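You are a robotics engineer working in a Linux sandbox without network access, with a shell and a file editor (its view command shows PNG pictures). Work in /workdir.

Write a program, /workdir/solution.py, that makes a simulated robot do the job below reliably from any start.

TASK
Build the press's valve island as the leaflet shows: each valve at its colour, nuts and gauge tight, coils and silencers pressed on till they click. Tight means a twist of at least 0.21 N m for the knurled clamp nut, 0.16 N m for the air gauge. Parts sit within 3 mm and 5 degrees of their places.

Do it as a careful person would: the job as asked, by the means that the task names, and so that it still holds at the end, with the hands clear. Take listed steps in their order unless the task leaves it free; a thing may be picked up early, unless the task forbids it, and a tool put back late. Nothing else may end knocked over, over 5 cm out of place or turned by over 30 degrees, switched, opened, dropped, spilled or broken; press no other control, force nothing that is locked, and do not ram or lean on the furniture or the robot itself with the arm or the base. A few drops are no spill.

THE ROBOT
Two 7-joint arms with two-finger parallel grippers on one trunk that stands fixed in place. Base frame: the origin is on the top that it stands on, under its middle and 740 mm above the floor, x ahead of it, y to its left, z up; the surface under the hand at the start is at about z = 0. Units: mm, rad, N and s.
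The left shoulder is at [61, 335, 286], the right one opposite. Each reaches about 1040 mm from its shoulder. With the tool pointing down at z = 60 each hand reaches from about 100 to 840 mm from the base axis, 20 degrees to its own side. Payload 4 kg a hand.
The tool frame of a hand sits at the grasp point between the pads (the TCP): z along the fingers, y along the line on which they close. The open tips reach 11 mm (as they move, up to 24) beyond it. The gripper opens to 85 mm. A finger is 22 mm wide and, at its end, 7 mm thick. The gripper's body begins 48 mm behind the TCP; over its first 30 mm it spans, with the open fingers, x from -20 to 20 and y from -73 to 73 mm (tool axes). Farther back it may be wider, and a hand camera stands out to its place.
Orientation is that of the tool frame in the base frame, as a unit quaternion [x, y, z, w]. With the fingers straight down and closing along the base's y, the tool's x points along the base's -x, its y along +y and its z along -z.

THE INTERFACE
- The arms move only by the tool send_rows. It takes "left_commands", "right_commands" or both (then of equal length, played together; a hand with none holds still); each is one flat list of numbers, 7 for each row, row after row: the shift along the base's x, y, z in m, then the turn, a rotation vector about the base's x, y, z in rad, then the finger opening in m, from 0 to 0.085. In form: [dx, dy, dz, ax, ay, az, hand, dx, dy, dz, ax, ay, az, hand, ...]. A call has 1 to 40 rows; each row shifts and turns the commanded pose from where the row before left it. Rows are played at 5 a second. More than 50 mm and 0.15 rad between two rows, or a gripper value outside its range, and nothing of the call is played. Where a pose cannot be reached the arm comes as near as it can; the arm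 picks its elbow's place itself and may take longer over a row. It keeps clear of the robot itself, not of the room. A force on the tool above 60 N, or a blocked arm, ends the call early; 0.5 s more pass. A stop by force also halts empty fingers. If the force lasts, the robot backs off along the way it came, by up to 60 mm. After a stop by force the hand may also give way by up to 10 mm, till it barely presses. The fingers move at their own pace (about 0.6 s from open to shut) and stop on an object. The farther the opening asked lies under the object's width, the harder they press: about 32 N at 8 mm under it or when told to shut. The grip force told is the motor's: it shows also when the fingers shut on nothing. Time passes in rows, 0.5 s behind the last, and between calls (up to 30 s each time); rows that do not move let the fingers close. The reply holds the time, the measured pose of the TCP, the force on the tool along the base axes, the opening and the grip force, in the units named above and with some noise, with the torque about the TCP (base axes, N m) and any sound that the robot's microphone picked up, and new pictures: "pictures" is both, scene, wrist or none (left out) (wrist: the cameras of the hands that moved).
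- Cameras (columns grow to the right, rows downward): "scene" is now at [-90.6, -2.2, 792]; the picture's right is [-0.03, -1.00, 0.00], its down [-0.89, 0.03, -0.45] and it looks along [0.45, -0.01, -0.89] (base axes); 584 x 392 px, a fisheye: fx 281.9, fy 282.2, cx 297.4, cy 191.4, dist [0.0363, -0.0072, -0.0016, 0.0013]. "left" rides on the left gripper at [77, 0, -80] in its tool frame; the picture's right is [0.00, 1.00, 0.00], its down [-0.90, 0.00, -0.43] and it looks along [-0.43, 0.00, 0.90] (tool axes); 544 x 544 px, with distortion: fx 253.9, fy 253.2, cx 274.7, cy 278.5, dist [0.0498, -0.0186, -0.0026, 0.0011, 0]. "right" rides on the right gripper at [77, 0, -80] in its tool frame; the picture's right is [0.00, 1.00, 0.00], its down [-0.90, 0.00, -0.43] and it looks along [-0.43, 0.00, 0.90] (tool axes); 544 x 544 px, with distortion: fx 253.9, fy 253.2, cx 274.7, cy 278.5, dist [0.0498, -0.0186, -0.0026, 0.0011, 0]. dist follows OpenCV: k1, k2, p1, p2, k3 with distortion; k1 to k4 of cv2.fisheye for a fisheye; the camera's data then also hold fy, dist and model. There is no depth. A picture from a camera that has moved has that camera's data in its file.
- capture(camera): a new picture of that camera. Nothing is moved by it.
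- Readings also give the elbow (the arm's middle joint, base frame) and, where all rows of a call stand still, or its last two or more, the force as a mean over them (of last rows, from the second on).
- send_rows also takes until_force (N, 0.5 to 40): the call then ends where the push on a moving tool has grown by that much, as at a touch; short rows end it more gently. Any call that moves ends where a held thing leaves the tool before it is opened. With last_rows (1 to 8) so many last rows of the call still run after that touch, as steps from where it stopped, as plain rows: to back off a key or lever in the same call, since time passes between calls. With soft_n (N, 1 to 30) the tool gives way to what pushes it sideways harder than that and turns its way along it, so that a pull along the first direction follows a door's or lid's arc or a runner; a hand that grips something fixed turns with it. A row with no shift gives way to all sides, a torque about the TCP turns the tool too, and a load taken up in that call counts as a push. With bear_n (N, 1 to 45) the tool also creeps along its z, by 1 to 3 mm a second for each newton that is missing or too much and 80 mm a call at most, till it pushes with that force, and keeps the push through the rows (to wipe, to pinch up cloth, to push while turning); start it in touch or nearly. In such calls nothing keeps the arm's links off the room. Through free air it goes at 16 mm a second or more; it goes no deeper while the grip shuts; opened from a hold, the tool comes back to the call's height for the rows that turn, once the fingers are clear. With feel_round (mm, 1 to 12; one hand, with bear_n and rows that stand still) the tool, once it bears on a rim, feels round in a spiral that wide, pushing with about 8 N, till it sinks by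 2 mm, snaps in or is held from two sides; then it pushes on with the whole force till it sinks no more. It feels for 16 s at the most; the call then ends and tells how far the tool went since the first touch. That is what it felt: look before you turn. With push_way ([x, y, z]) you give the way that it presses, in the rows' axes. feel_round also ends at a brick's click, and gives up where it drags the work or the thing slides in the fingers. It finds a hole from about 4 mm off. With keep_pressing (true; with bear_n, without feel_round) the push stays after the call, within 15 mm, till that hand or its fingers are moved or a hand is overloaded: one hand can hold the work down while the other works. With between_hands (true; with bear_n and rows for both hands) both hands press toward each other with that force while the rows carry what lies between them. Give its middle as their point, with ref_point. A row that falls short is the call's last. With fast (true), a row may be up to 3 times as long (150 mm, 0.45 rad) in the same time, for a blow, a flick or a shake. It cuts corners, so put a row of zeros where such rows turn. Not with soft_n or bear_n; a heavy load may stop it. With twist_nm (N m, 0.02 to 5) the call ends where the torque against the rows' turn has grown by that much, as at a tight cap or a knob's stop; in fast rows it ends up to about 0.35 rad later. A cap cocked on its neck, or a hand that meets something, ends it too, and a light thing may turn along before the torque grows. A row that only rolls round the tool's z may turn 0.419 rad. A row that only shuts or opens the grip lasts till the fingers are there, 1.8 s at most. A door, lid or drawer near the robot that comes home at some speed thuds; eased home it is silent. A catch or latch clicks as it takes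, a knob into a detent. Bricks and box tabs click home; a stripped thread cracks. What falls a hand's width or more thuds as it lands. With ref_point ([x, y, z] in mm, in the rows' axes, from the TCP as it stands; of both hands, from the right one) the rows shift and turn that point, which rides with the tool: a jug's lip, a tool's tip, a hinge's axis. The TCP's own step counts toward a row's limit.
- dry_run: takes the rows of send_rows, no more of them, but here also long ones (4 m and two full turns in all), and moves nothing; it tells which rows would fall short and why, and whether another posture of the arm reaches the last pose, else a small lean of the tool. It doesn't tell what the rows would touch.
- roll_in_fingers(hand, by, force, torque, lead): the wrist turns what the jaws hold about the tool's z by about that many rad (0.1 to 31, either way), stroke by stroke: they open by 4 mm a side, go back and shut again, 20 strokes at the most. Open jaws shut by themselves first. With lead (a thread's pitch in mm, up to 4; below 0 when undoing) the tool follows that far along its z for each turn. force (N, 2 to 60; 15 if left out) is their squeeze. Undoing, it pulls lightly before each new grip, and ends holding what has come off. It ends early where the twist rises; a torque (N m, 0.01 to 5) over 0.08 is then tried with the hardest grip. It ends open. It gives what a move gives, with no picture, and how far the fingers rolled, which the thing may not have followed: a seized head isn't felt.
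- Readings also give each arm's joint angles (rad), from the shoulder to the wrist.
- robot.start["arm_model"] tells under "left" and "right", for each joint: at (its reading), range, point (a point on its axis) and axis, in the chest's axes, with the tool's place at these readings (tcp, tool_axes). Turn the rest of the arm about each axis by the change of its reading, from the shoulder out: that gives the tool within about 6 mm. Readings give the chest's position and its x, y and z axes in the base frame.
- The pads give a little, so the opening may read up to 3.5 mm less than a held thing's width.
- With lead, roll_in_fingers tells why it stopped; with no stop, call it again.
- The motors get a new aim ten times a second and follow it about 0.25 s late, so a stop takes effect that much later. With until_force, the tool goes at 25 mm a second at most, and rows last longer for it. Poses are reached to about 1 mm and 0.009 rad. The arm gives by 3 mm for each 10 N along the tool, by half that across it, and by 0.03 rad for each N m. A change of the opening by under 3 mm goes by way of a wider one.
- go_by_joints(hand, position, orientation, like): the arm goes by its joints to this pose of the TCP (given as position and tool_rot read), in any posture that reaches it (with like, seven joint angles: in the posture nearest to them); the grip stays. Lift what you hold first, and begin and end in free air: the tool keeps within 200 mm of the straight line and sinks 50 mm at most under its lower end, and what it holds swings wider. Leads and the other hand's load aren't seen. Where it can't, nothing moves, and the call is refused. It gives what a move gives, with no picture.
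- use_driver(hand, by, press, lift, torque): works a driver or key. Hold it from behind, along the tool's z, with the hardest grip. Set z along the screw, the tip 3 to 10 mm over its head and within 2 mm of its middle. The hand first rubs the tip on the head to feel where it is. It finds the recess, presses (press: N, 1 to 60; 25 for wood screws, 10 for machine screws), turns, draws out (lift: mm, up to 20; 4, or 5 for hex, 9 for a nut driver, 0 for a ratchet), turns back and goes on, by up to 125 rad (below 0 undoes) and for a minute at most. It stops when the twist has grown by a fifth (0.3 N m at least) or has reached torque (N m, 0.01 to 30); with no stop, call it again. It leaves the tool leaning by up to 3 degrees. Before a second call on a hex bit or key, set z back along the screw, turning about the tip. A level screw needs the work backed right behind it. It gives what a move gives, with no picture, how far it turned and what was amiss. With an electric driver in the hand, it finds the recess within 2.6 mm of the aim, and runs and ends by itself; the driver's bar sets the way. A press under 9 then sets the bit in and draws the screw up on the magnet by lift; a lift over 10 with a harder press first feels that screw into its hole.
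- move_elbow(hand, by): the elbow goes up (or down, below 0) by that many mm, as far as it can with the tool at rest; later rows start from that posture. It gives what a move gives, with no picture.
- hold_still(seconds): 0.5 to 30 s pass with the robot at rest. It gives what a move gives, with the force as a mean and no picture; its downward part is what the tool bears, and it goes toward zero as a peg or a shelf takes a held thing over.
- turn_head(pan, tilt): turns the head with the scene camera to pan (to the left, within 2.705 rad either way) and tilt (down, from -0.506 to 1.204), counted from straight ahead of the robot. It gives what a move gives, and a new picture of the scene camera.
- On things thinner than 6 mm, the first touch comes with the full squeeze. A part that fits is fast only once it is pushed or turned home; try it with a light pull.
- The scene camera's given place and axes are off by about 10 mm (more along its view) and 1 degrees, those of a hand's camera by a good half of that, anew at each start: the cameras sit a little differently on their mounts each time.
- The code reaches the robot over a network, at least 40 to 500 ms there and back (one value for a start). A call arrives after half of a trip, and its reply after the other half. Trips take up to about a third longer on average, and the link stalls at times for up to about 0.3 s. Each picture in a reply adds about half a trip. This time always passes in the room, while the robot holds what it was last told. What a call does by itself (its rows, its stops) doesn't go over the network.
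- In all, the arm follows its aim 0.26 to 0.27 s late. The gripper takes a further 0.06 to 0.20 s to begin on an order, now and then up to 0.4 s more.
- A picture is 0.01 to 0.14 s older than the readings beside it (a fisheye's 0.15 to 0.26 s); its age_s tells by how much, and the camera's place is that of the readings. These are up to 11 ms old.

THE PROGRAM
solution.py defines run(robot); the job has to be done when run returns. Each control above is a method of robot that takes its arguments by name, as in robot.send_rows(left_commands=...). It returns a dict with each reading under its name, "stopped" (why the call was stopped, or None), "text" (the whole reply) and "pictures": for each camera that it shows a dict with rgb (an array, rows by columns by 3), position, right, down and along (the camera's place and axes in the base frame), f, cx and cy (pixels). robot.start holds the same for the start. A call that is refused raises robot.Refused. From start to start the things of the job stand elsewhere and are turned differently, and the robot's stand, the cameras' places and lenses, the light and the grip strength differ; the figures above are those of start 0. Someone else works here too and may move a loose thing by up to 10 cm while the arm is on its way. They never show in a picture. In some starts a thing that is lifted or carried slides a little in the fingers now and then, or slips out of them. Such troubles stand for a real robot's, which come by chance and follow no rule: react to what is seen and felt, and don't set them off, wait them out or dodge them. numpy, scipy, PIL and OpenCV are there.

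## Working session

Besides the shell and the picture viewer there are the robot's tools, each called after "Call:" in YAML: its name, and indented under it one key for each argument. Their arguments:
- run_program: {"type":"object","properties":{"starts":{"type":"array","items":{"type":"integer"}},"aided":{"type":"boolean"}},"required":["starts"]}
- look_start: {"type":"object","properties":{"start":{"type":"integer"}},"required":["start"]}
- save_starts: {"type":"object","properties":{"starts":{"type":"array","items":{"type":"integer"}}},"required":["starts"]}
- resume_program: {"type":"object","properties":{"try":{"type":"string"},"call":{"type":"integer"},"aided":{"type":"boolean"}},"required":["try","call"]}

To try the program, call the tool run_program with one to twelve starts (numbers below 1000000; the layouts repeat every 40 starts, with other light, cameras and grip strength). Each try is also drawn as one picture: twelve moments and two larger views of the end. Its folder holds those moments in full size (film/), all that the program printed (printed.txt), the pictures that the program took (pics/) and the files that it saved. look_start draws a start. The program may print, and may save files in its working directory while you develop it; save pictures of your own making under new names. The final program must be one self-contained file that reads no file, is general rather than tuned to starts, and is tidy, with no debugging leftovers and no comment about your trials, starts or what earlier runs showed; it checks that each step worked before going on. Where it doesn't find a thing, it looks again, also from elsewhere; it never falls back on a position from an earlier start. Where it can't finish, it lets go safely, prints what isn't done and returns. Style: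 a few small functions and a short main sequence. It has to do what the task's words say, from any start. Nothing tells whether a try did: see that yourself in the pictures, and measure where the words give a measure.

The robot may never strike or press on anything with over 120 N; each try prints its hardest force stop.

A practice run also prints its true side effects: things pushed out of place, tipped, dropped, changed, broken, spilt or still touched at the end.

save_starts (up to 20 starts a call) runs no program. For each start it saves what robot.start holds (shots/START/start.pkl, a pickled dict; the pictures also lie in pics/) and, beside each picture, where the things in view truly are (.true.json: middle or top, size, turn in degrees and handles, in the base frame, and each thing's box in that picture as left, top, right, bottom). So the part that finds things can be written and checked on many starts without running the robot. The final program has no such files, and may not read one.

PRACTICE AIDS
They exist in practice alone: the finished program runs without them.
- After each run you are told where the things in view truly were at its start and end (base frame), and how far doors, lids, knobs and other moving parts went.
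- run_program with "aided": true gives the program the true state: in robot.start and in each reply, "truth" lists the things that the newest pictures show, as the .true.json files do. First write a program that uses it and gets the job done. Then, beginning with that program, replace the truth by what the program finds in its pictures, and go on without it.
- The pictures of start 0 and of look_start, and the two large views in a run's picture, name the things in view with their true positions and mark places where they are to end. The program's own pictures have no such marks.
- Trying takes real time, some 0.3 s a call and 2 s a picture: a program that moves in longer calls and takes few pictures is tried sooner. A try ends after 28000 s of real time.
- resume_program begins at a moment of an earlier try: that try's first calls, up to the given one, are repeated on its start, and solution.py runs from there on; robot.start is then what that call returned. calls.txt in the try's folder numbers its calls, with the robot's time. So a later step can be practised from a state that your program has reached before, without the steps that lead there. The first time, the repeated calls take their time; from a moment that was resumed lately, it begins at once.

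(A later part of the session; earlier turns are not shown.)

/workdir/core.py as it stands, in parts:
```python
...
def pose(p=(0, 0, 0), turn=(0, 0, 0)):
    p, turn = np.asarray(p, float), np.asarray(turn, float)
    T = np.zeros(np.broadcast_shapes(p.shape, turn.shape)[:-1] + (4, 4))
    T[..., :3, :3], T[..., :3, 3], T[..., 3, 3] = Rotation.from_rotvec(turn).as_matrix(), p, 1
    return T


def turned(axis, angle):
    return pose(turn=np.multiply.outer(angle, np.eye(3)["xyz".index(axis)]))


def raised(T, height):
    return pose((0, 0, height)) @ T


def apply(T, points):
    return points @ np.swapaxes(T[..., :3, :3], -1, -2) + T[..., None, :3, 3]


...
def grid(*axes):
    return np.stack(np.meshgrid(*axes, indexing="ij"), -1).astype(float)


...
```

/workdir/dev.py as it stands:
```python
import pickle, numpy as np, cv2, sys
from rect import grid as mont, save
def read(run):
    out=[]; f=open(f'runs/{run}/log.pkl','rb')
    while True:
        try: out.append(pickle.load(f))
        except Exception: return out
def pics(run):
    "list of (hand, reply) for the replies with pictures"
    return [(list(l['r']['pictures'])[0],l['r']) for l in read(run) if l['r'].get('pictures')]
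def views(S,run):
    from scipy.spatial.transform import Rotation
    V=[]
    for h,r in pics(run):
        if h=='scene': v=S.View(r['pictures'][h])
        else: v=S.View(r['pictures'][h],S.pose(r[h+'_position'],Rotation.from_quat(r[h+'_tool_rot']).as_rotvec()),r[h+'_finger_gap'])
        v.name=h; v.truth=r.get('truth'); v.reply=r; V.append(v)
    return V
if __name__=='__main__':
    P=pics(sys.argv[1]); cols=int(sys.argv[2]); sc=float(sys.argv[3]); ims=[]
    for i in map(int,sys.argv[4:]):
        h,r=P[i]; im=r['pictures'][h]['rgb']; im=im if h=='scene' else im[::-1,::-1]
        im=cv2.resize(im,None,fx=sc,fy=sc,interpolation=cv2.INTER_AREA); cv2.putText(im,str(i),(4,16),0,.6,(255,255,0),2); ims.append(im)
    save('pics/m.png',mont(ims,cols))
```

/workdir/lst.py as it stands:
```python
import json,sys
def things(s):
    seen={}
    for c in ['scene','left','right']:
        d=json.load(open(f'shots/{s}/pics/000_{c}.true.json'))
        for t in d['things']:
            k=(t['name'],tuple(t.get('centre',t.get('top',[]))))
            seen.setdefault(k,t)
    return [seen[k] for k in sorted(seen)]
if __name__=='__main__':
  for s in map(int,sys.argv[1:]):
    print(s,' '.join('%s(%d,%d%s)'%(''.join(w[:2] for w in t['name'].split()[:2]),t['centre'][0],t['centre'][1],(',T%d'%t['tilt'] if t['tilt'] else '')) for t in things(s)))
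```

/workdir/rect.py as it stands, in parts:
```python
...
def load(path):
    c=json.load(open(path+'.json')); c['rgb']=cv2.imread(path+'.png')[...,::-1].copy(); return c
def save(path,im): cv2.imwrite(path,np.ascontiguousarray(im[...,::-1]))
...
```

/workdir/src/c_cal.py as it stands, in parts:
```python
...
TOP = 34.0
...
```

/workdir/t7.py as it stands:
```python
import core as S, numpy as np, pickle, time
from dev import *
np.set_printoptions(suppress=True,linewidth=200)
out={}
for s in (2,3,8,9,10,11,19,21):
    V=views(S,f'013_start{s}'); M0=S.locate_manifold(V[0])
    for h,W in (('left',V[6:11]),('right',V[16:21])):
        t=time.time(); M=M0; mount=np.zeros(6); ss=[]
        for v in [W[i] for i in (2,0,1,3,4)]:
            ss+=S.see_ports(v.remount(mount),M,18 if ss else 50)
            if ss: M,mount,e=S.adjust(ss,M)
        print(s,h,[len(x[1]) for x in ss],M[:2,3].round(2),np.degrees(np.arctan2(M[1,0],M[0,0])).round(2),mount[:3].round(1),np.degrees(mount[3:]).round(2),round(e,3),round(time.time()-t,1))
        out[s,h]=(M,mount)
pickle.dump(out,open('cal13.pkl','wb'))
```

View /workdir/pics/m.png

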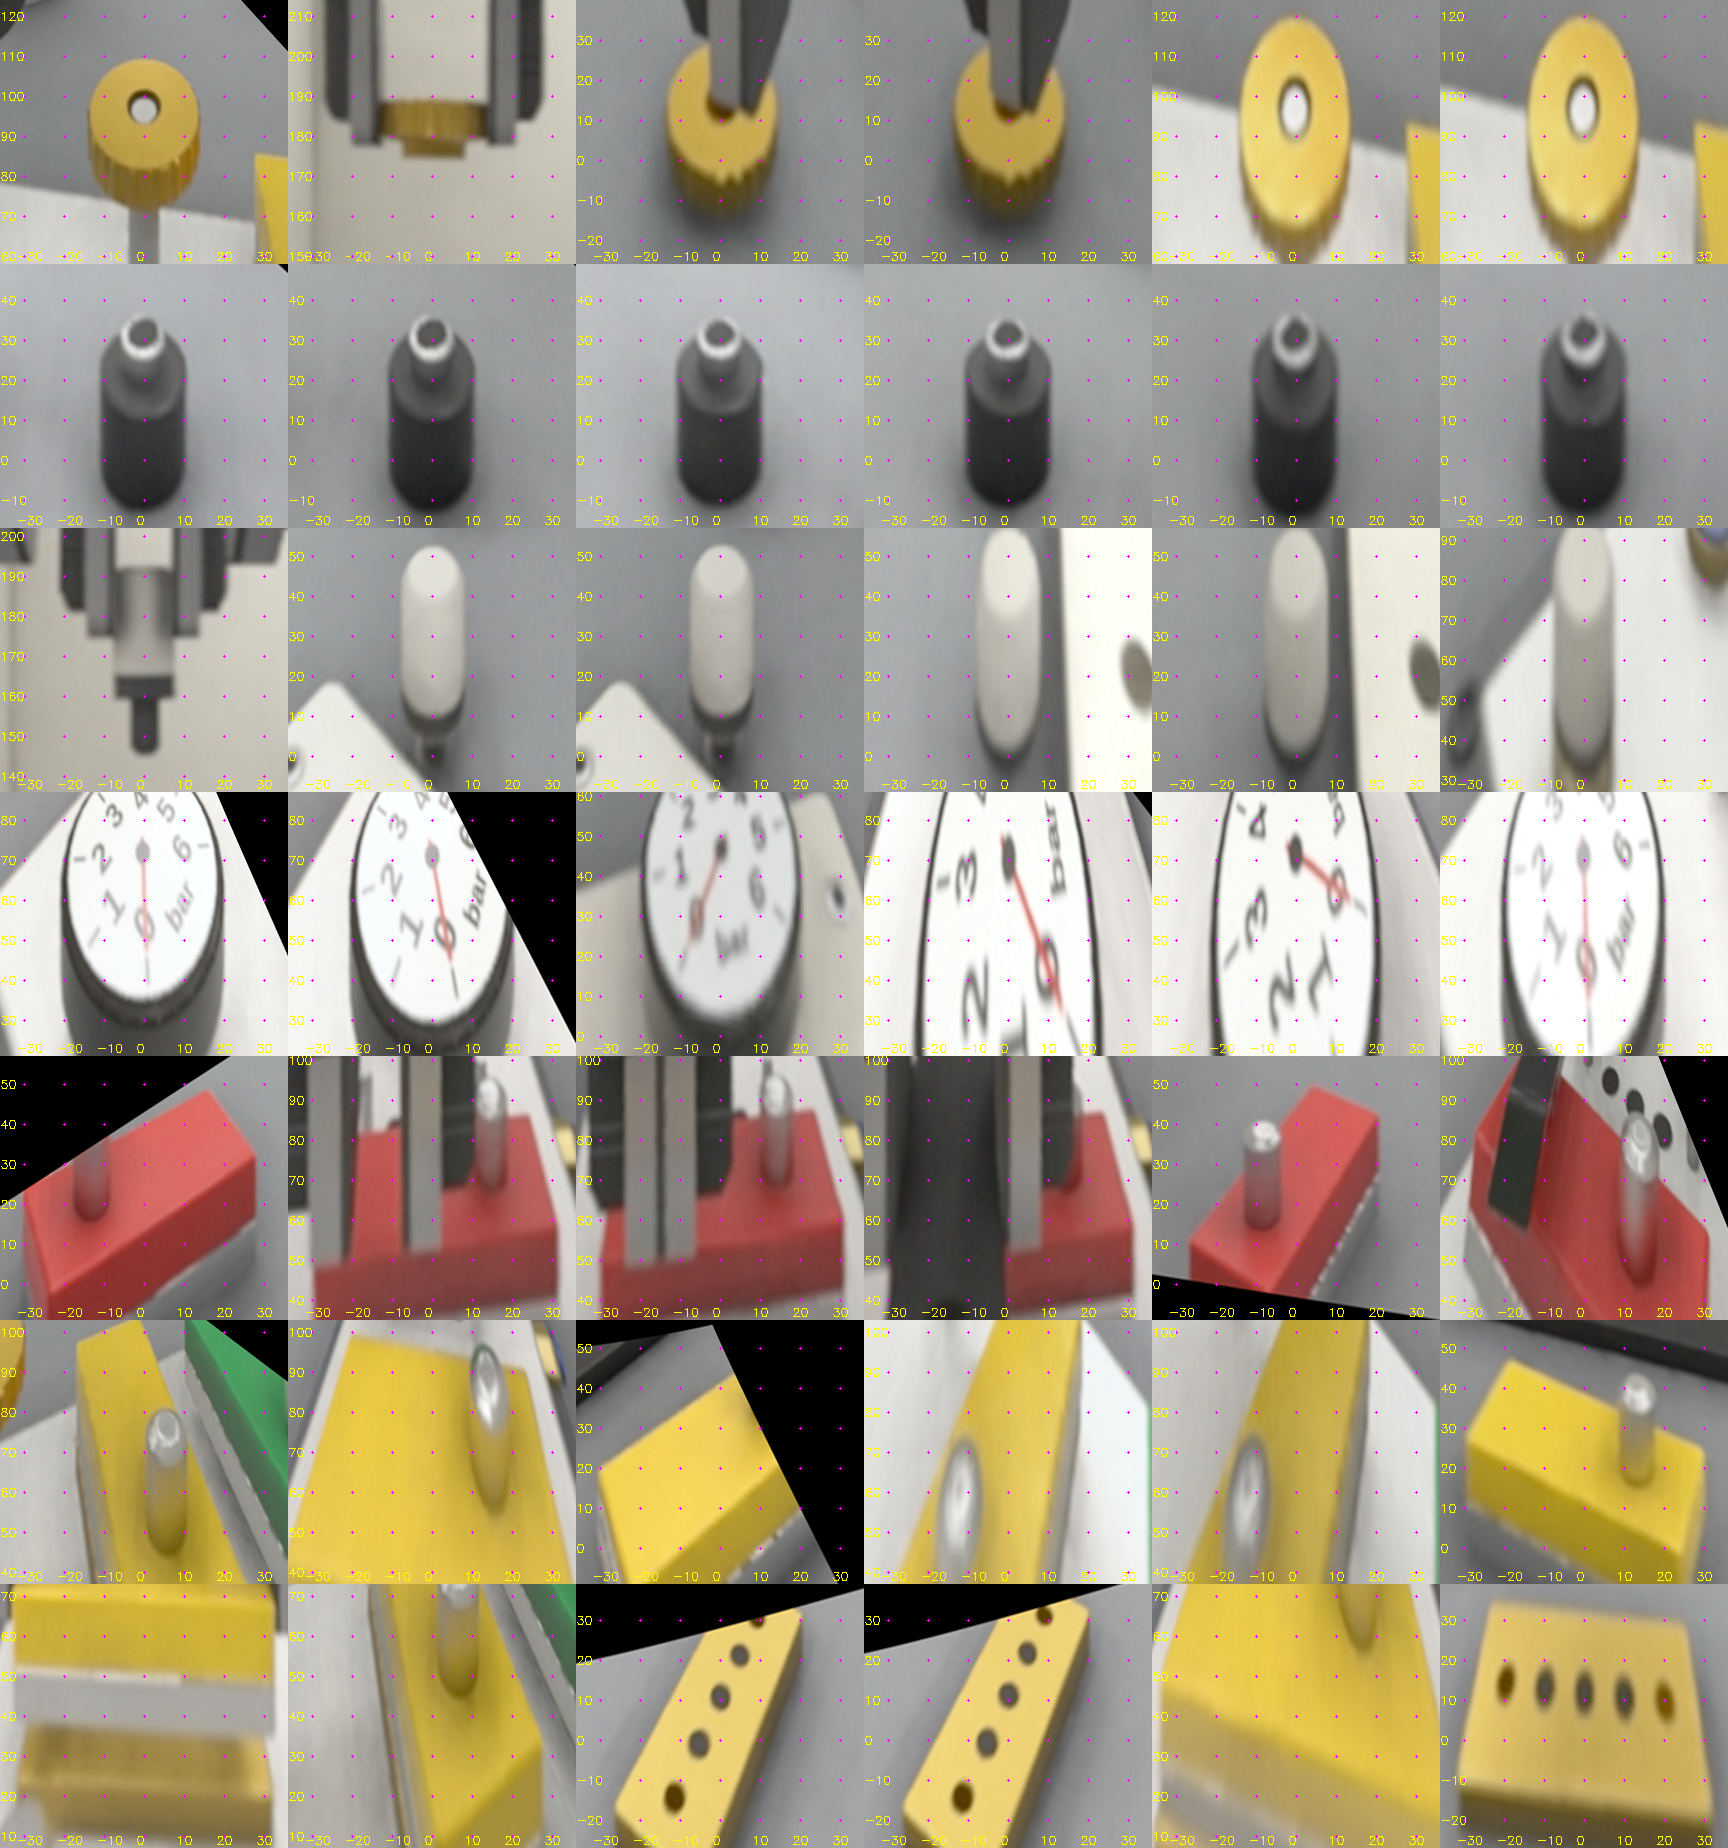

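```bash
cd /workdir
cat > src/b_view.py <<'E'


# ---------------------------------------------------------------- pictures

CAMERA = np.array([77.0, 0, -80])


class View:
    """A picture, freed of its lens's distortion, and the place of the camera that took it."""

    def __init__(self, picture, hand=None, gap=85.0, mount=np.zeros(6)):
        self.hand, self.gap = hand, gap
        lens = np.array([[picture["f"], 0, picture["cx"]], [0, picture["fy"], picture["cy"]], [0, 0, 1]])
        size, dist = picture["rgb"].shape[1::-1], np.array(picture["dist"], float)
        if picture["model"] == "fisheye":
            size, self.K = (900, 600), np.array([[280.0, 0, 450], [0, 280, 300], [0, 0, 1]])
            maps = cv2.fisheye.initUndistortRectifyMap(lens, dist[:4], np.eye(3), self.K, size, cv2.CV_32F)
        else:
            self.K = lens
            maps = cv2.initUndistortRectifyMap(lens, dist, np.eye(3), lens, size, cv2.CV_32F)
        self.rgb = cv2.remap(np.float32(picture["rgb"]), *maps, cv2.INTER_CUBIC, borderMode=cv2.BORDER_REPLICATE)
        self.grey = self.rgb.mean(2)
        self.nominal = pose(picture["position"] if hand is None else apply(hand, CAMERA)[0])
        axes = np.array([picture["right"], picture["down"], picture["along"]]).T
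        self.nominal[:3, :3] = Rotation.from_matrix(axes).as_matrix()
        self.remount(mount)

    def remount(self, mount):
        self.T = self.nominal @ pose(mount[:3], mount[3:])
        return self

    def project(self, points):
        p = (points - self.T[:3, 3]) @ self.T[:3, :3] @ self.K.T
        return p[..., :2] / np.maximum(p[..., 2:], 1)

    def ground(self, pixels, z=0.0):
        """Where the rays of these pixels meet the level plane at height z."""
        rays = np.concatenate([pixels, np.ones_like(pixels[..., :1])], -1) @ inv(self.K).T @ self.T[:3, :3].T
        return self.T[:3, 3] + rays * (z - self.T[2, 3]) / np.minimum(rays[..., 2:], -1e-3)

    def sample(self, image, points):
        return lookup(image, self.project(points))


def lookup(image, pixels):
    pixels = np.float32(pixels)
    return cv2.remap(image, pixels[..., 0], pixels[..., 1], cv2.INTER_LINEAR, borderMode=cv2.BORDER_REPLICATE)


def level_grid(xs, ys, z):
    return grid(xs, ys, (z,))[:, :, 0]


def best_match(image, template, mask=None):
    """Quality and place (row, column of its middle) of the template's best match."""
    match = cv2.matchTemplate(image, np.float32(template), cv2.TM_CCOEFF_NORMED, mask=mask)
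    match = np.nan_to_num(match, posinf=0, neginf=0)
    i, j = np.unravel_index(match.argmax(), match.shape)
    return match[i, j], i + template.shape[0] // 2, j + template.shape[1] // 2
E
cat > t10.py <<'E'
import core as S, numpy as np, pickle, time
from dev import *
from lst import things
np.set_printoptions(suppress=True,linewidth=200)
cal=pickle.load(open('cal13.pkl','rb'))
names=set()
for s in (2,3,8,9,10,11,19,21):
    V=views(S,f'013_start{s}'); seen={}
    for v in V:
        for t in v.truth or []: seen[t['name'],tuple(t.get('centre',t.get('top',[])))]=t
    print(s,cal[s,'left'][0][:2,3].round(),len(seen))
    for k,t in seen.items():
        if not any(n in k[0] for n in ('plate','valve','coil','nut','bar')) or 'island' in k[0] or 'manif' in k[0]: print('   ',{a:b for a,b in t.items() if a!='foot_top_z'} if len(t)>6 else list(t.values()))
E
cat src/a_geom.py src/b_view.py src/c_cal.py > core.py; python3 t7.py | head -6; python3 t10.py | cut -c1-220 | head -70
```

```text
2 left [12, 12, 12, 8, 12] [274.85   0.2 ] -0.03 [ 7.4 -5.7  4.5] [-0.16  0.45  0.33] 0.114 1.0
2 right [12, 8, 8, 8, 12] [274.91   0.21] -0.0 [0.3 2.1 4.6] [-0.35  0.52 -0.05] 0.16 0.8
3 left [12, 12, 8, 8, 12] [274.84  -0.08] -0.07 [-2.5  0.5 -0.1] [-0.07 -0.43  0.22] 0.1 0.5
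3 right [12, 8, 8, 8, 12] [274.81  -0.04] 0.01 [ 0.2  1.1 -0.1] [-0.13 -0.47  0.1 ] 0.091 0.6
8 left [12, 12, 11, 8, 12] [ 225.16 -100.22] 0.03 [0.7 1.1 4.5] [-0.95  0.2   0.01] 0.151 1.0
8 right [12, 8, 8, 8, 12] [ 224.93 -100.3 ] -0.05 [6.  0.5 5.3] [ 0.35 -0.2  -0.18] 0.177 0.9
2 [275.   0.] 16
    ['white silencer', [355.0, -176.0, 8.0], [16.0, 16.0, 47.0], 106.0, 90, [-4.0, 19.0]]
3 [275.  -0.] 16
    ['white silencer', [449.0, -254.0, 24.0], [16.0, 16.0, 47.0], -33.0, 0, [0.0, 47.0]]
8 [ 225. -100.] 19
    ['white silencer', [395.0, -315.0, 24.0], [16.0, 16.0, 47.0], 143.0, 0, [0.0, 47.0]]
    ['white silencer', [248.0, -371.0, 24.0], [16.0, 16.0, 47.0], -179.0, 0, [0.0, 47.0]]
    ['air gauge', [210.0, -492.0, 18.0], [40.0, 40.0, 36.0], 158.0, 180, [0.0, 36.0]]
    ['leaflet', [606.0, -177.0, 133.0], [420.0, 193.0, 265.0], -88.0, 0, [0.0, 265.0]]
9 [ 225. -200.] 18
    ['white silencer', [272.0, -447.0, 8.0], [16.0, 16.0, 47.0], -54.0, 90, [-2.0, 18.0]]
    ['white silencer', [272.0, -499.0, 24.0], [16.0, 16.0, 47.0], 135.0, 0, [0.0, 47.0]]
    ['air gauge', [305.0, -585.0, 28.0], [40.0, 40.0, 36.0], -90.0, 0, [10.0, 46.0]]
10 [ 225. -200.] 17
    ['white silencer', [315.0, -280.0, 24.0], [16.0, 16.0, 47.0], -120.0, 0, [0.0, 47.0]]
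    ['white silencer', [305.0, -520.0, 28.0], [16.0, 16.0, 47.0], -90.0, 0, [4.0, 51.0]]
11 [275.  50.] 16
    ['white silencer', [366.0, -170.0, 24.0], [16.0, 16.0, 47.0], -83.0, 0, [0.0, 47.0]]
19 [225. 200.] 19
    ['white silencer', [341.0, 80.0, 24.0], [16.0, 16.0, 47.0], -109.0, 0, [0.0, 47.0]]
    ['white silencer', [342.0, -134.0, 24.0], [16.0, 16.0, 47.0], 138.0, 0, [0.0, 47.0]]
    ['air gauge', [305.0, -185.0, 28.0], [40.0, 40.0, 36.0], -90.0, 0, [10.0, 46.0]]
    ['leaflet', [589.0, 179.0, 133.0], [420.0, 193.0, 265.0], -95.0, 0, [0.0, 265.0]]
21 [275. 150.] 18
    ['white silencer', [468.0, -29.0, 24.0], [16.0, 16.0, 47.0], -74.0, 0, [0.0, 47.0]]
    ['white silencer', [382.0, -145.0, 24.0], [16.0, 16.0, 47.0], -99.0, 0, [0.0, 47.0]]
    ['air gauge', [464.0, -224.0, 18.0], [40.0, 40.0, 36.0], 100.0, 0, [0.0, 36.0]]
```

```bash
cd /workdir; cat >> dev.py <<'E'
def calibrated(S,s):
    cal=pickle.load(open('cal13.pkl','rb')); V=views(S,f'013_start{s}')
    for v in V[1:]: v.remount(cal[s,v.name][1])
    return V,cal[s,'left'][0]
def alltruth(V,s=None):
    seen={}
    from lst import things
    for t in (things(s) if s is not None else [])+[t for v in V for t in v.truth or []]: seen[t['name'],tuple(t['centre'])]=t
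    return list(seen.values())
def planeview(v,o,u,w,ur,wr,res,tick=10):
    a=np.arange(ur[0],ur[1],res); b=np.arange(wr[1],wr[0],-res); A,B=np.meshgrid(a,b)
    P=np.array(o,float)+A[...,None]*np.array(u,float)+B[...,None]*np.array(w,float)
    im=np.clip(v.sample(v.rgb,P),0,255).astype(np.uint8)
    for t in range(int(np.ceil(ur[0]/tick))*tick,int(ur[1]),tick):
        x=int((t-ur[0])/res); cv2.putText(im,str(t),(x-8,im.shape[0]-4),0,.33,(255,255,0))
        for s in range(int(np.ceil(wr[0]/tick))*tick,int(wr[1]),tick): cv2.circle(im,(x,int((wr[1]-s)/res)),1,(255,0,255),-1)
    for t in range(int(np.ceil(wr[0]/tick))*tick,int(wr[1]),tick): cv2.putText(im,str(t),(0,int((wr[1]-t)/res)+4),0,.33,(255,255,0))
    return im
E
cat > t11.py <<'E'
import core as S, numpy as np
from dev import *
ims=[]
for s,i in ((3,13),(3,12),(11,13),(11,14),(10,13),(10,19),(21,14),(21,13)):
    V,M=calibrated(S,s); v=V[i]; print((v.T[:3,3]-M[:3,3]).round())
    ims.append(planeview(v,M[:3,3]+(80,-330,18),(0,-1,0),(1,0,0),(-130,130),(-50,50),.3,20))
save('pics/m.png',mont(ims,2))
V,M=calibrated(S,8); 
ims=[np.clip(v.rgb[::-1,::-1],0,255).astype(np.uint8) for v in (V[3],V[13],V[12])]
V,M=calibrated(S,11); ims+=[np.clip(v.rgb[::-1,::-1],0,255).astype(np.uint8) for v in (V[13],V[14],V[9])]
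save('pics/m2.png',mont(ims,3))
E
python3 t11.py
```

```text
[ 116. -533.  413.]
[-123. -704.  412.]
[ 121. -587.  422.]
[ 169. -295.  421.]
[ 166. -333.  414.]
[160. -15. 329.]
[ 164. -397.  408.]
[ 118. -680.  408.]
```

View /workdir/pics/m.png

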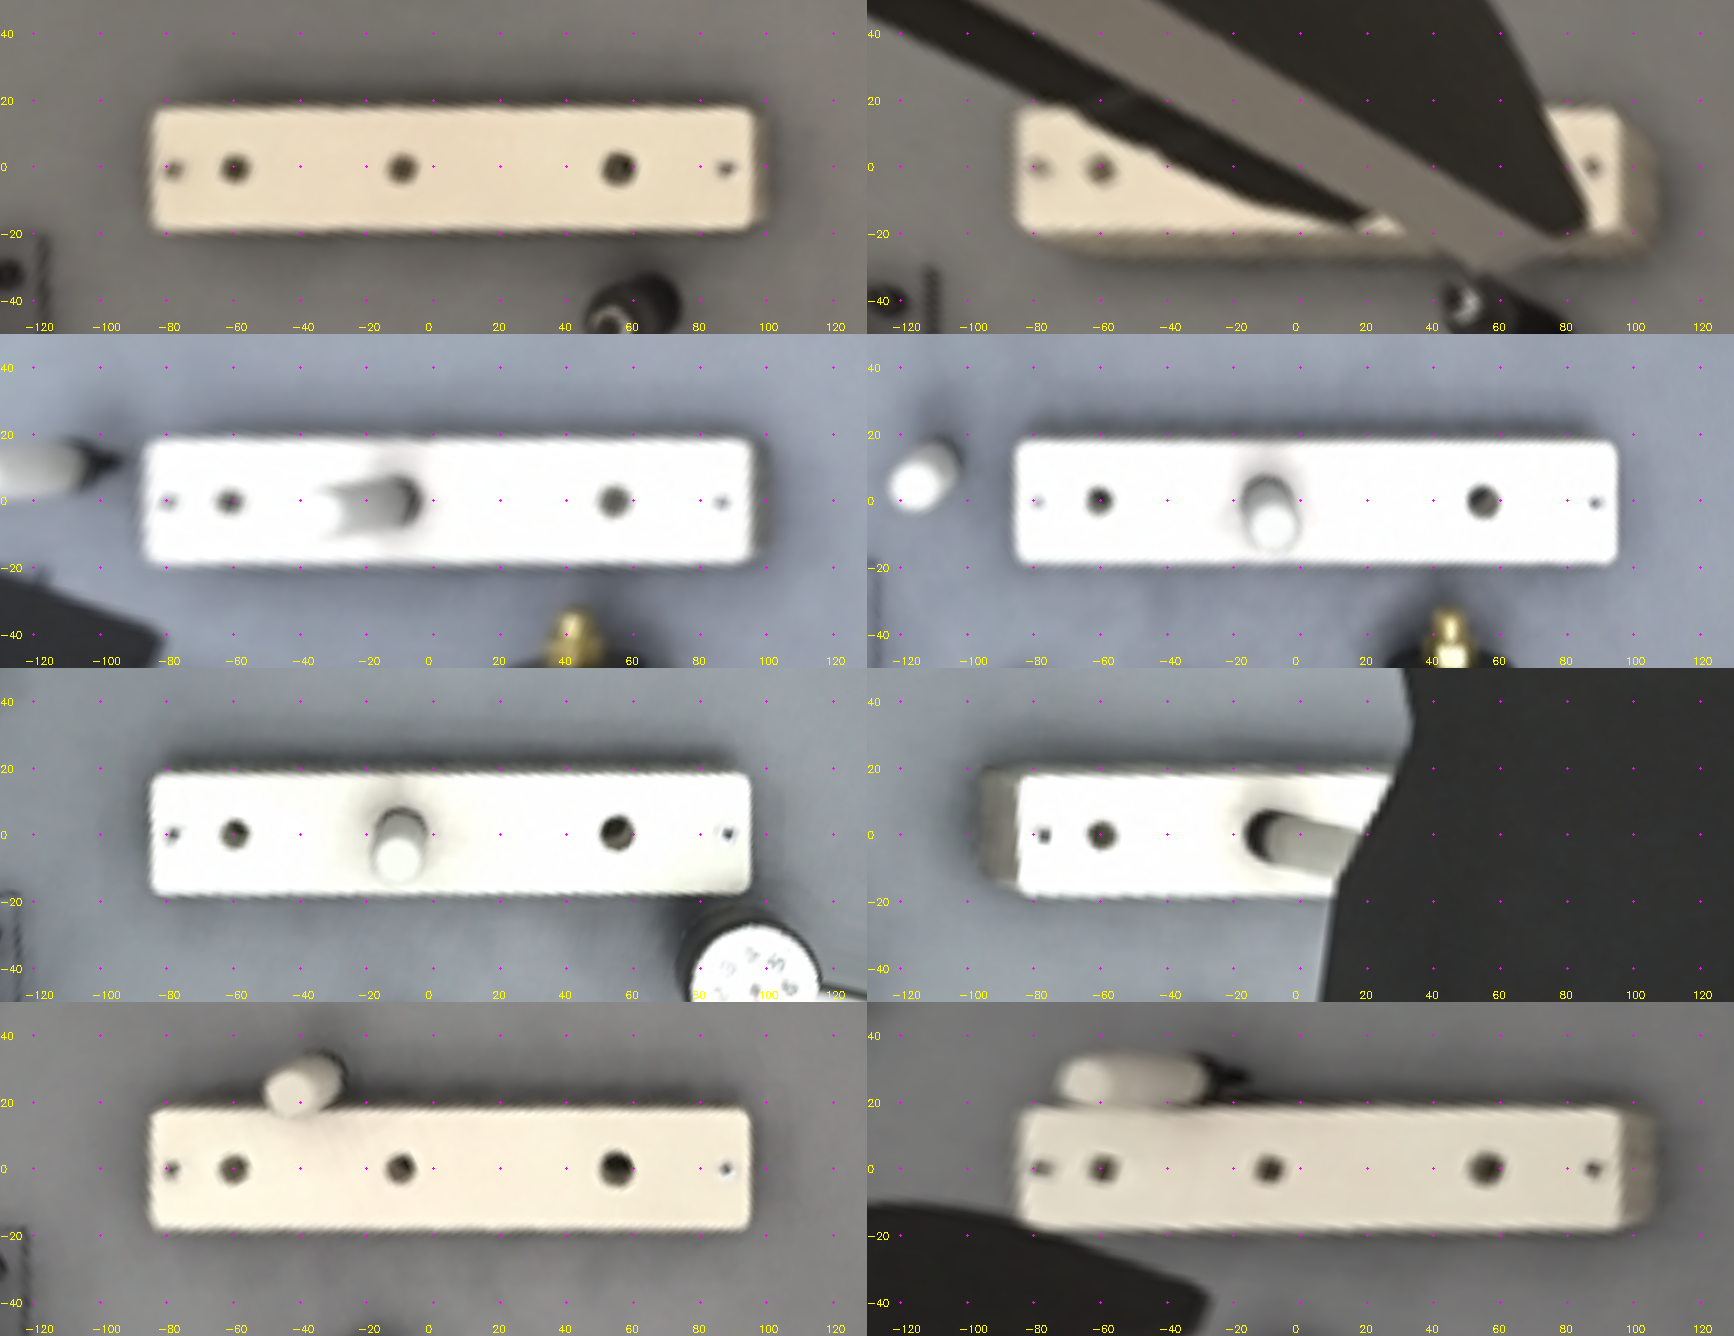

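View /workdir/pics/m2.png

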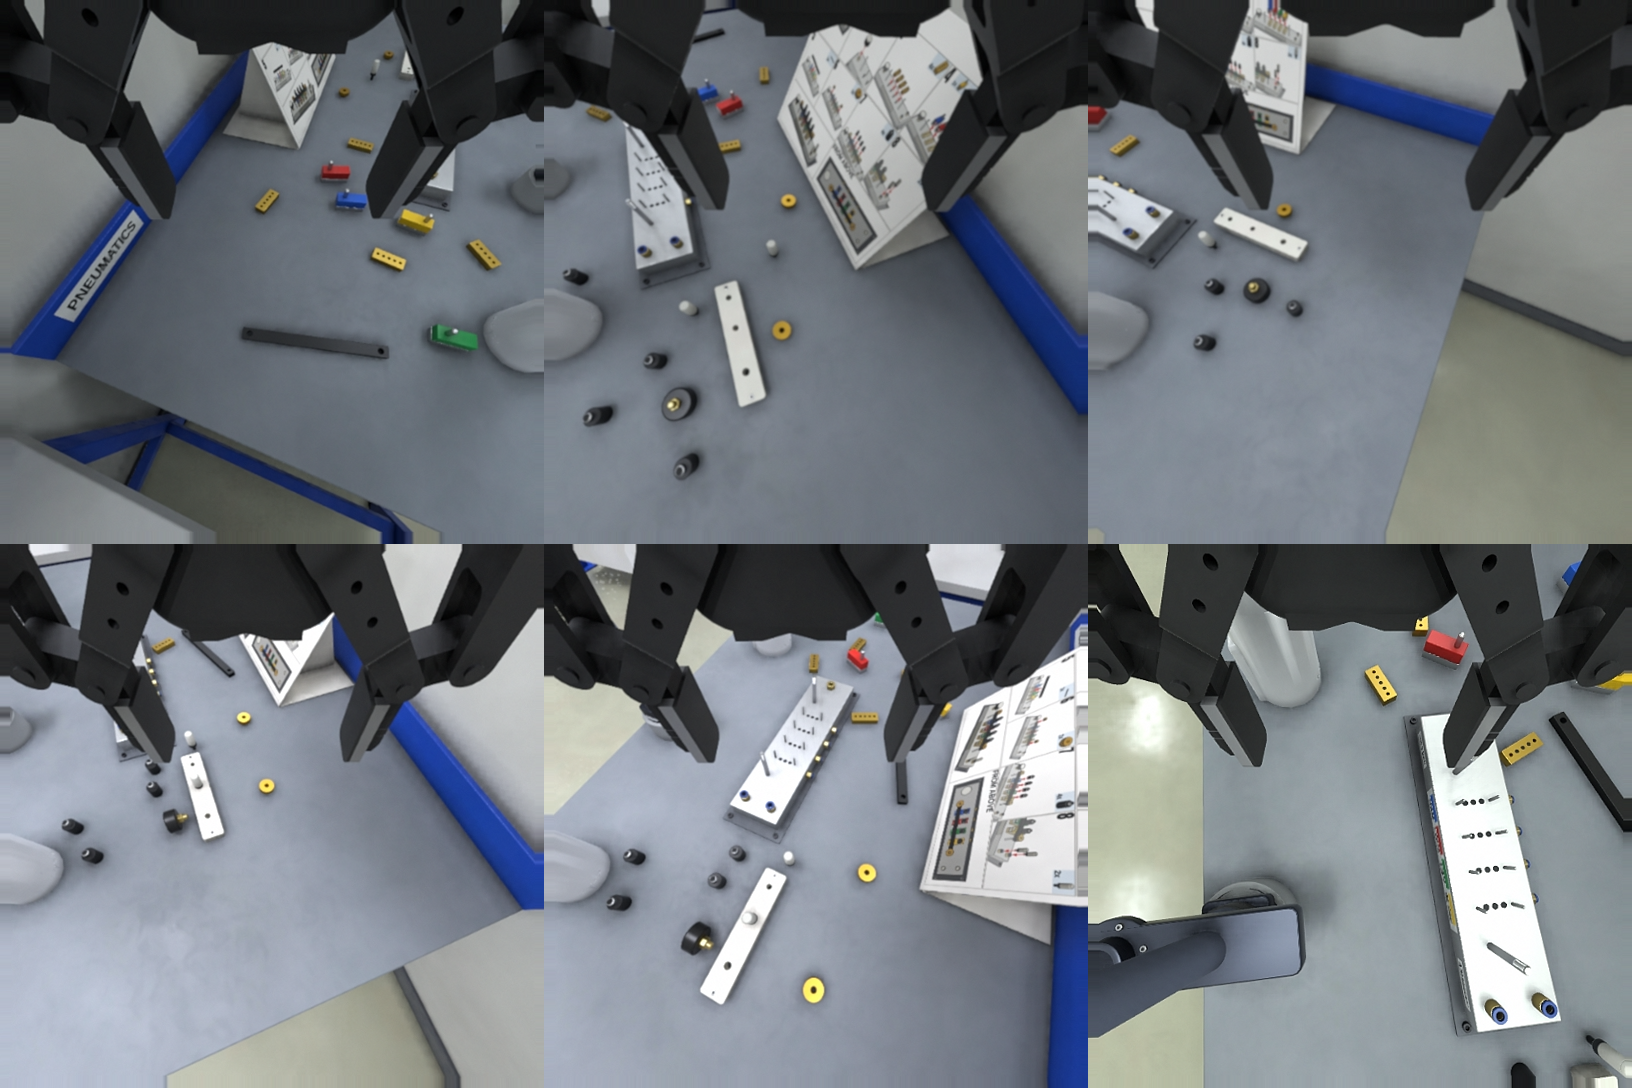

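```bash
cd /workdir
cat > src/d_models.py <<'E'


# ---------------------------------------------------------------- shapes of the things

YELLOW, RED, GREEN, BLUE, BLACK, WHITE, GREY, HOLE = range(8)


@dataclass(eq=False)
class Solid:
    """A convex piece of one colour: a lower and an upper outline."""
    low: np.ndarray
    high: np.ndarray
    colour: int = GREY

    def __post_init__(self):
        self.corners = np.r_[self.low, self.high]
        self.middle = self.corners.mean(0)

    def skin(self, spacing):
        """Points all over the surface."""
        def between(a, b):
            return np.linspace(a, b, int(norm(a - b, axis=-1).max() / spacing) + 2).reshape(-1, 3)
        ring = np.r_[self.low, self.high[::-1]].reshape(2, -1, 3)
        low, high = (between(r, np.roll(r, 1, 0)) for r in (self.low, self.high))
        points = np.r_[between(low, high), between(low, low.mean(0) + 0 * low), between(high, high.mean(0) + 0 * high)]
        return points[np.unique(np.round(points / spacing * 1.5), axis=0, return_index=True)[1]]


def prism(outline, z0, z1, colour, at):
    low, high = (np.c_[outline + at, np.full(len(outline), z)] for z in (z0, z1))
    return Solid(low, high, colour)


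def box(x, y, z0, z1, colour=GREY, at=(0, 0)):
    return prism(np.array([(-x, -y), (x, -y), (x, y), (-x, y)]) / 2, z0, z1, colour, at)


def rod(diameter, z0, z1, colour=GREY, at=(0, 0)):
    angles = np.arange(24) * pi / 12
    return prism(np.c_[np.cos(angles), np.sin(angles)] * diameter / 2, z0, z1, colour, at)


def spots(diameter, z, places, colour=HOLE):
    return [rod(diameter, z, z, colour, at) for at in places]


@dataclass(eq=False)
class Kind:
    """A sort of thing. Its frame: z up from its foot, y where the fingers close."""
    name: str
    solids: list
    tilts: tuple = ((0, 0),)
    folds: int = 1
    stride: float = 15

    def __post_init__(self):
        self.corners = np.concatenate([s.corners for s in self.solids])
        self.colours = np.array([HOLE] + [s.colour for s in self.solids])
        self.middle = (self.corners.min(0) + self.corners.max(0)) / 2
        self.radius = norm(self.corners - self.middle, axis=1).max()
        self.skin = np.concatenate([s.skin(max(4, self.radius / 30)) for s in self.solids])

    def rested(self, T, z=0.0):
        return raised(T, z - apply(T, self.corners)[:, 2].min())

    def rests(self):
        """The ways it can rest on the table, with its middle over the origin."""
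        for about_x, about_y in self.tilts:
            span = 360 if (about_x % 180 or about_y % 180) else 360 / self.folds
            for yaw in np.arange(0, span, self.stride):
                yield self.rested(turned("z", radians(yaw)) @ pose(turn=radians((about_x, about_y, 0)))
                                  @ pose(-self.middle))


def valve(name, colour):
    return Kind(name + " valve", [box(22, 56, 0, 13), box(22, 56, 13, 30, colour), rod(8, 30, 48, GREY, (0, 14))],
                ((0, 0), (0, 90), (0, -90), (90, 0), (-90, 0), (158, 0)))


ANY_WAY = ((0, 0), (0, 90), (0, 180))
PIN_HOLES, STUD_HOLES = ((0, -20), (0, 20)), ((-100, 0), (100, 0))
PLATE = Kind("throttle plate", [box(22, 56, 0, 12, YELLOW), *spots(5.6, 12.1, [(0, y) for y in range(-20, 21, 10)]),
                                *spots(5.6, -0.1, PIN_HOLES)], ANY_WAY, 2)
VALVES = {RED: valve("red", RED), GREEN: valve("green", GREEN), BLUE: valve("blue", BLUE),
          YELLOW: valve("yellow", YELLOW)}
BAR = Kind("clamp bar", [box(224, 18, 0, 10, BLACK), *spots(9, 10.1, STUD_HOLES), *spots(9, -0.1, STUD_HOLES)],
           ((0, 0), (90, 0)), 2, 4)
NUT = Kind("clamp nut", [rod(16, 0, 4, YELLOW), rod(28, 4, 14, YELLOW), rod(8.6, 14.1, 14.1, HOLE),
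                         rod(8.6, -0.1, -0.1, HOLE)], ANY_WAY, 24)
COIL = Kind("coil", [rod(22, 0, 22, BLACK), rod(11, 22, 29, BLACK), rod(11, 29, 32, HOLE)], ANY_WAY, 24)
SILENCER = Kind("silencer", [rod(7, 0, 14, BLACK), rod(15.5, 14, 19.5, BLACK), rod(16, 19.5, 47, WHITE)], ANY_WAY, 24)
GAUGE = Kind("air gauge", [rod(8, 0, 8, YELLOW), rod(15, 8, 16, YELLOW), rod(40, 16, 36, BLACK),
                           rod(37, 36.1, 36.1, WHITE)], ANY_WAY, 24)
PARTS = [PLATE, *VALVES.values(), BAR, NUT, COIL, SILENCER, GAUGE]

RACK = Kind("rack", [box(37, 180, 0, 18, WHITE)], folds=2, stride=5)
RACK_HOLES = [(SILENCER, (0, 65, 4)), (SILENCER, (0, 15, 4)), (GAUGE, (0, -50, 10))]
LEAFLET = Kind("leaflet", [Solid(box(193, 420, 0, 0, at=(96.5, 0)).low, box(4, 420, 265, 265, at=(135, 0)).low, WHITE)])
STATIONS, STUDS = (60, 20, -20, -60), ((-14, 100), (-14, -100))
GAUGE_PORT, FITTINGS = (0, 154.7), ((25, -157.7), (-25, -157.7))
MANIFOLD = Kind("manifold", [
    box(112, 420, 0, 6), box(89, 358, 6, TOP, WHITE), box(14, 134, 10, 26, at=(52, 0)), rod(18, TOP, 44, at=GAUGE_PORT),
    *(rod(7, TOP, 96, at=at) for at in STUDS), *(rod(14, TOP, 50, at=at) for at in FITTINGS),
    *(rod(4, TOP, 55, at=at) for at in product((-20, 20), STATIONS))])


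@dataclass(eq=False)
class Thing:
    kind: Kind
    T: np.ndarray
    quality: float = 1.0
    gain: float = 0.0

    @property
    def middle(self):
        return apply(self.T, self.kind.middle)[0]


def fingertip(gap):
    """How far the fingertips reach beyond the TCP at this opening."""
    return np.sqrt(57.15 ** 2 - (gap / 2 - 4.9) ** 2) - 32


def finger_solids(gap):
    """The gripper as its own camera sees it, in the tool's frame."""
    tip, solids = fingertip(gap), [box(44, 76, -100, -48)]
    for side in (-1, 1):
        y = side * gap / 2
        solids += [box(24, 15, tip - 39, tip + 1, at=(0, y + side * 7)),
                   Solid(box(40, 72, -90, -90, at=(0, side * 40)).low,
                         box(36, 36, tip - 39, tip - 39, at=(0, y + side * 17)).low)]
    return solids
E
sed -i '/ring = np.r_\[self.low, self.high\[::-1\]\]/d' src/d_models.py
cat > t12.py <<'E'
import core as S, numpy as np, pickle
from dev import *
print([(k.name,len(k.skin),len(list(k.rests()))) for k in S.PARTS+[S.RACK,S.LEAFLET,S.MANIFOLD]])
def draw(im,v,solids,T,col=(255,0,255),sc=1):
    for s in solids:
        h=cv2.convexHull(np.int32(16*(sc*(v.project(S.apply(T,s.corners))+.5)-.5))); cv2.polylines(im,[h],True,col,1,cv2.LINE_AA,4)
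def oldviews(run):
    out=[]
    for l in pickle.load(open(f'runs/{run}_start0/log.pkl','rb')):
        v=S.View(l['cam']); v.hand=S.pose(l['p'],l['R'].as_rotvec()); v.gap=l['gap']; v.truth=l.get('truth'); v.tag=l['tag']; out.append(v)
    return out
if __name__=='__main__':
    ims=[]
    V,M=calibrated(S,11); W=oldviews('012'); X=oldviews('010')
    for v,M in [(V[9],M),(V[16],M)]+[(v,S.pose((275,-100,0))) for v in (W[1],W[9],X[0],X[5])]:
        im=np.clip(v.rgb,0,255).astype(np.uint8); draw(im,v,S.finger_solids(v.gap),v.hand); draw(im,v,S.MANIFOLD.solids,M,(0,255,0)); ims.append(im[::-1,::-1])
    save('pics/m.png',mont(ims,3))
E
cat src/a_geom.py src/b_view.py src/c_cal.py src/d_models.py > core.py; python3 t12.py
```

```text
[('throttle plate', 543, 48), ('red valve', 1098, 144), ('green valve', 1098, 144), ('blue valve', 1098, 144), ('yellow valve', 1098, 144), ('clamp bar', 1346, 135), ('clamp nut', 338, 26), ('coil', 334, 26), ('silencer', 310, 26), ('air gauge', 903, 26), ('rack', 2226, 36), ('leaflet', 6466, 24), ('manifold', 6732, 24)]
```

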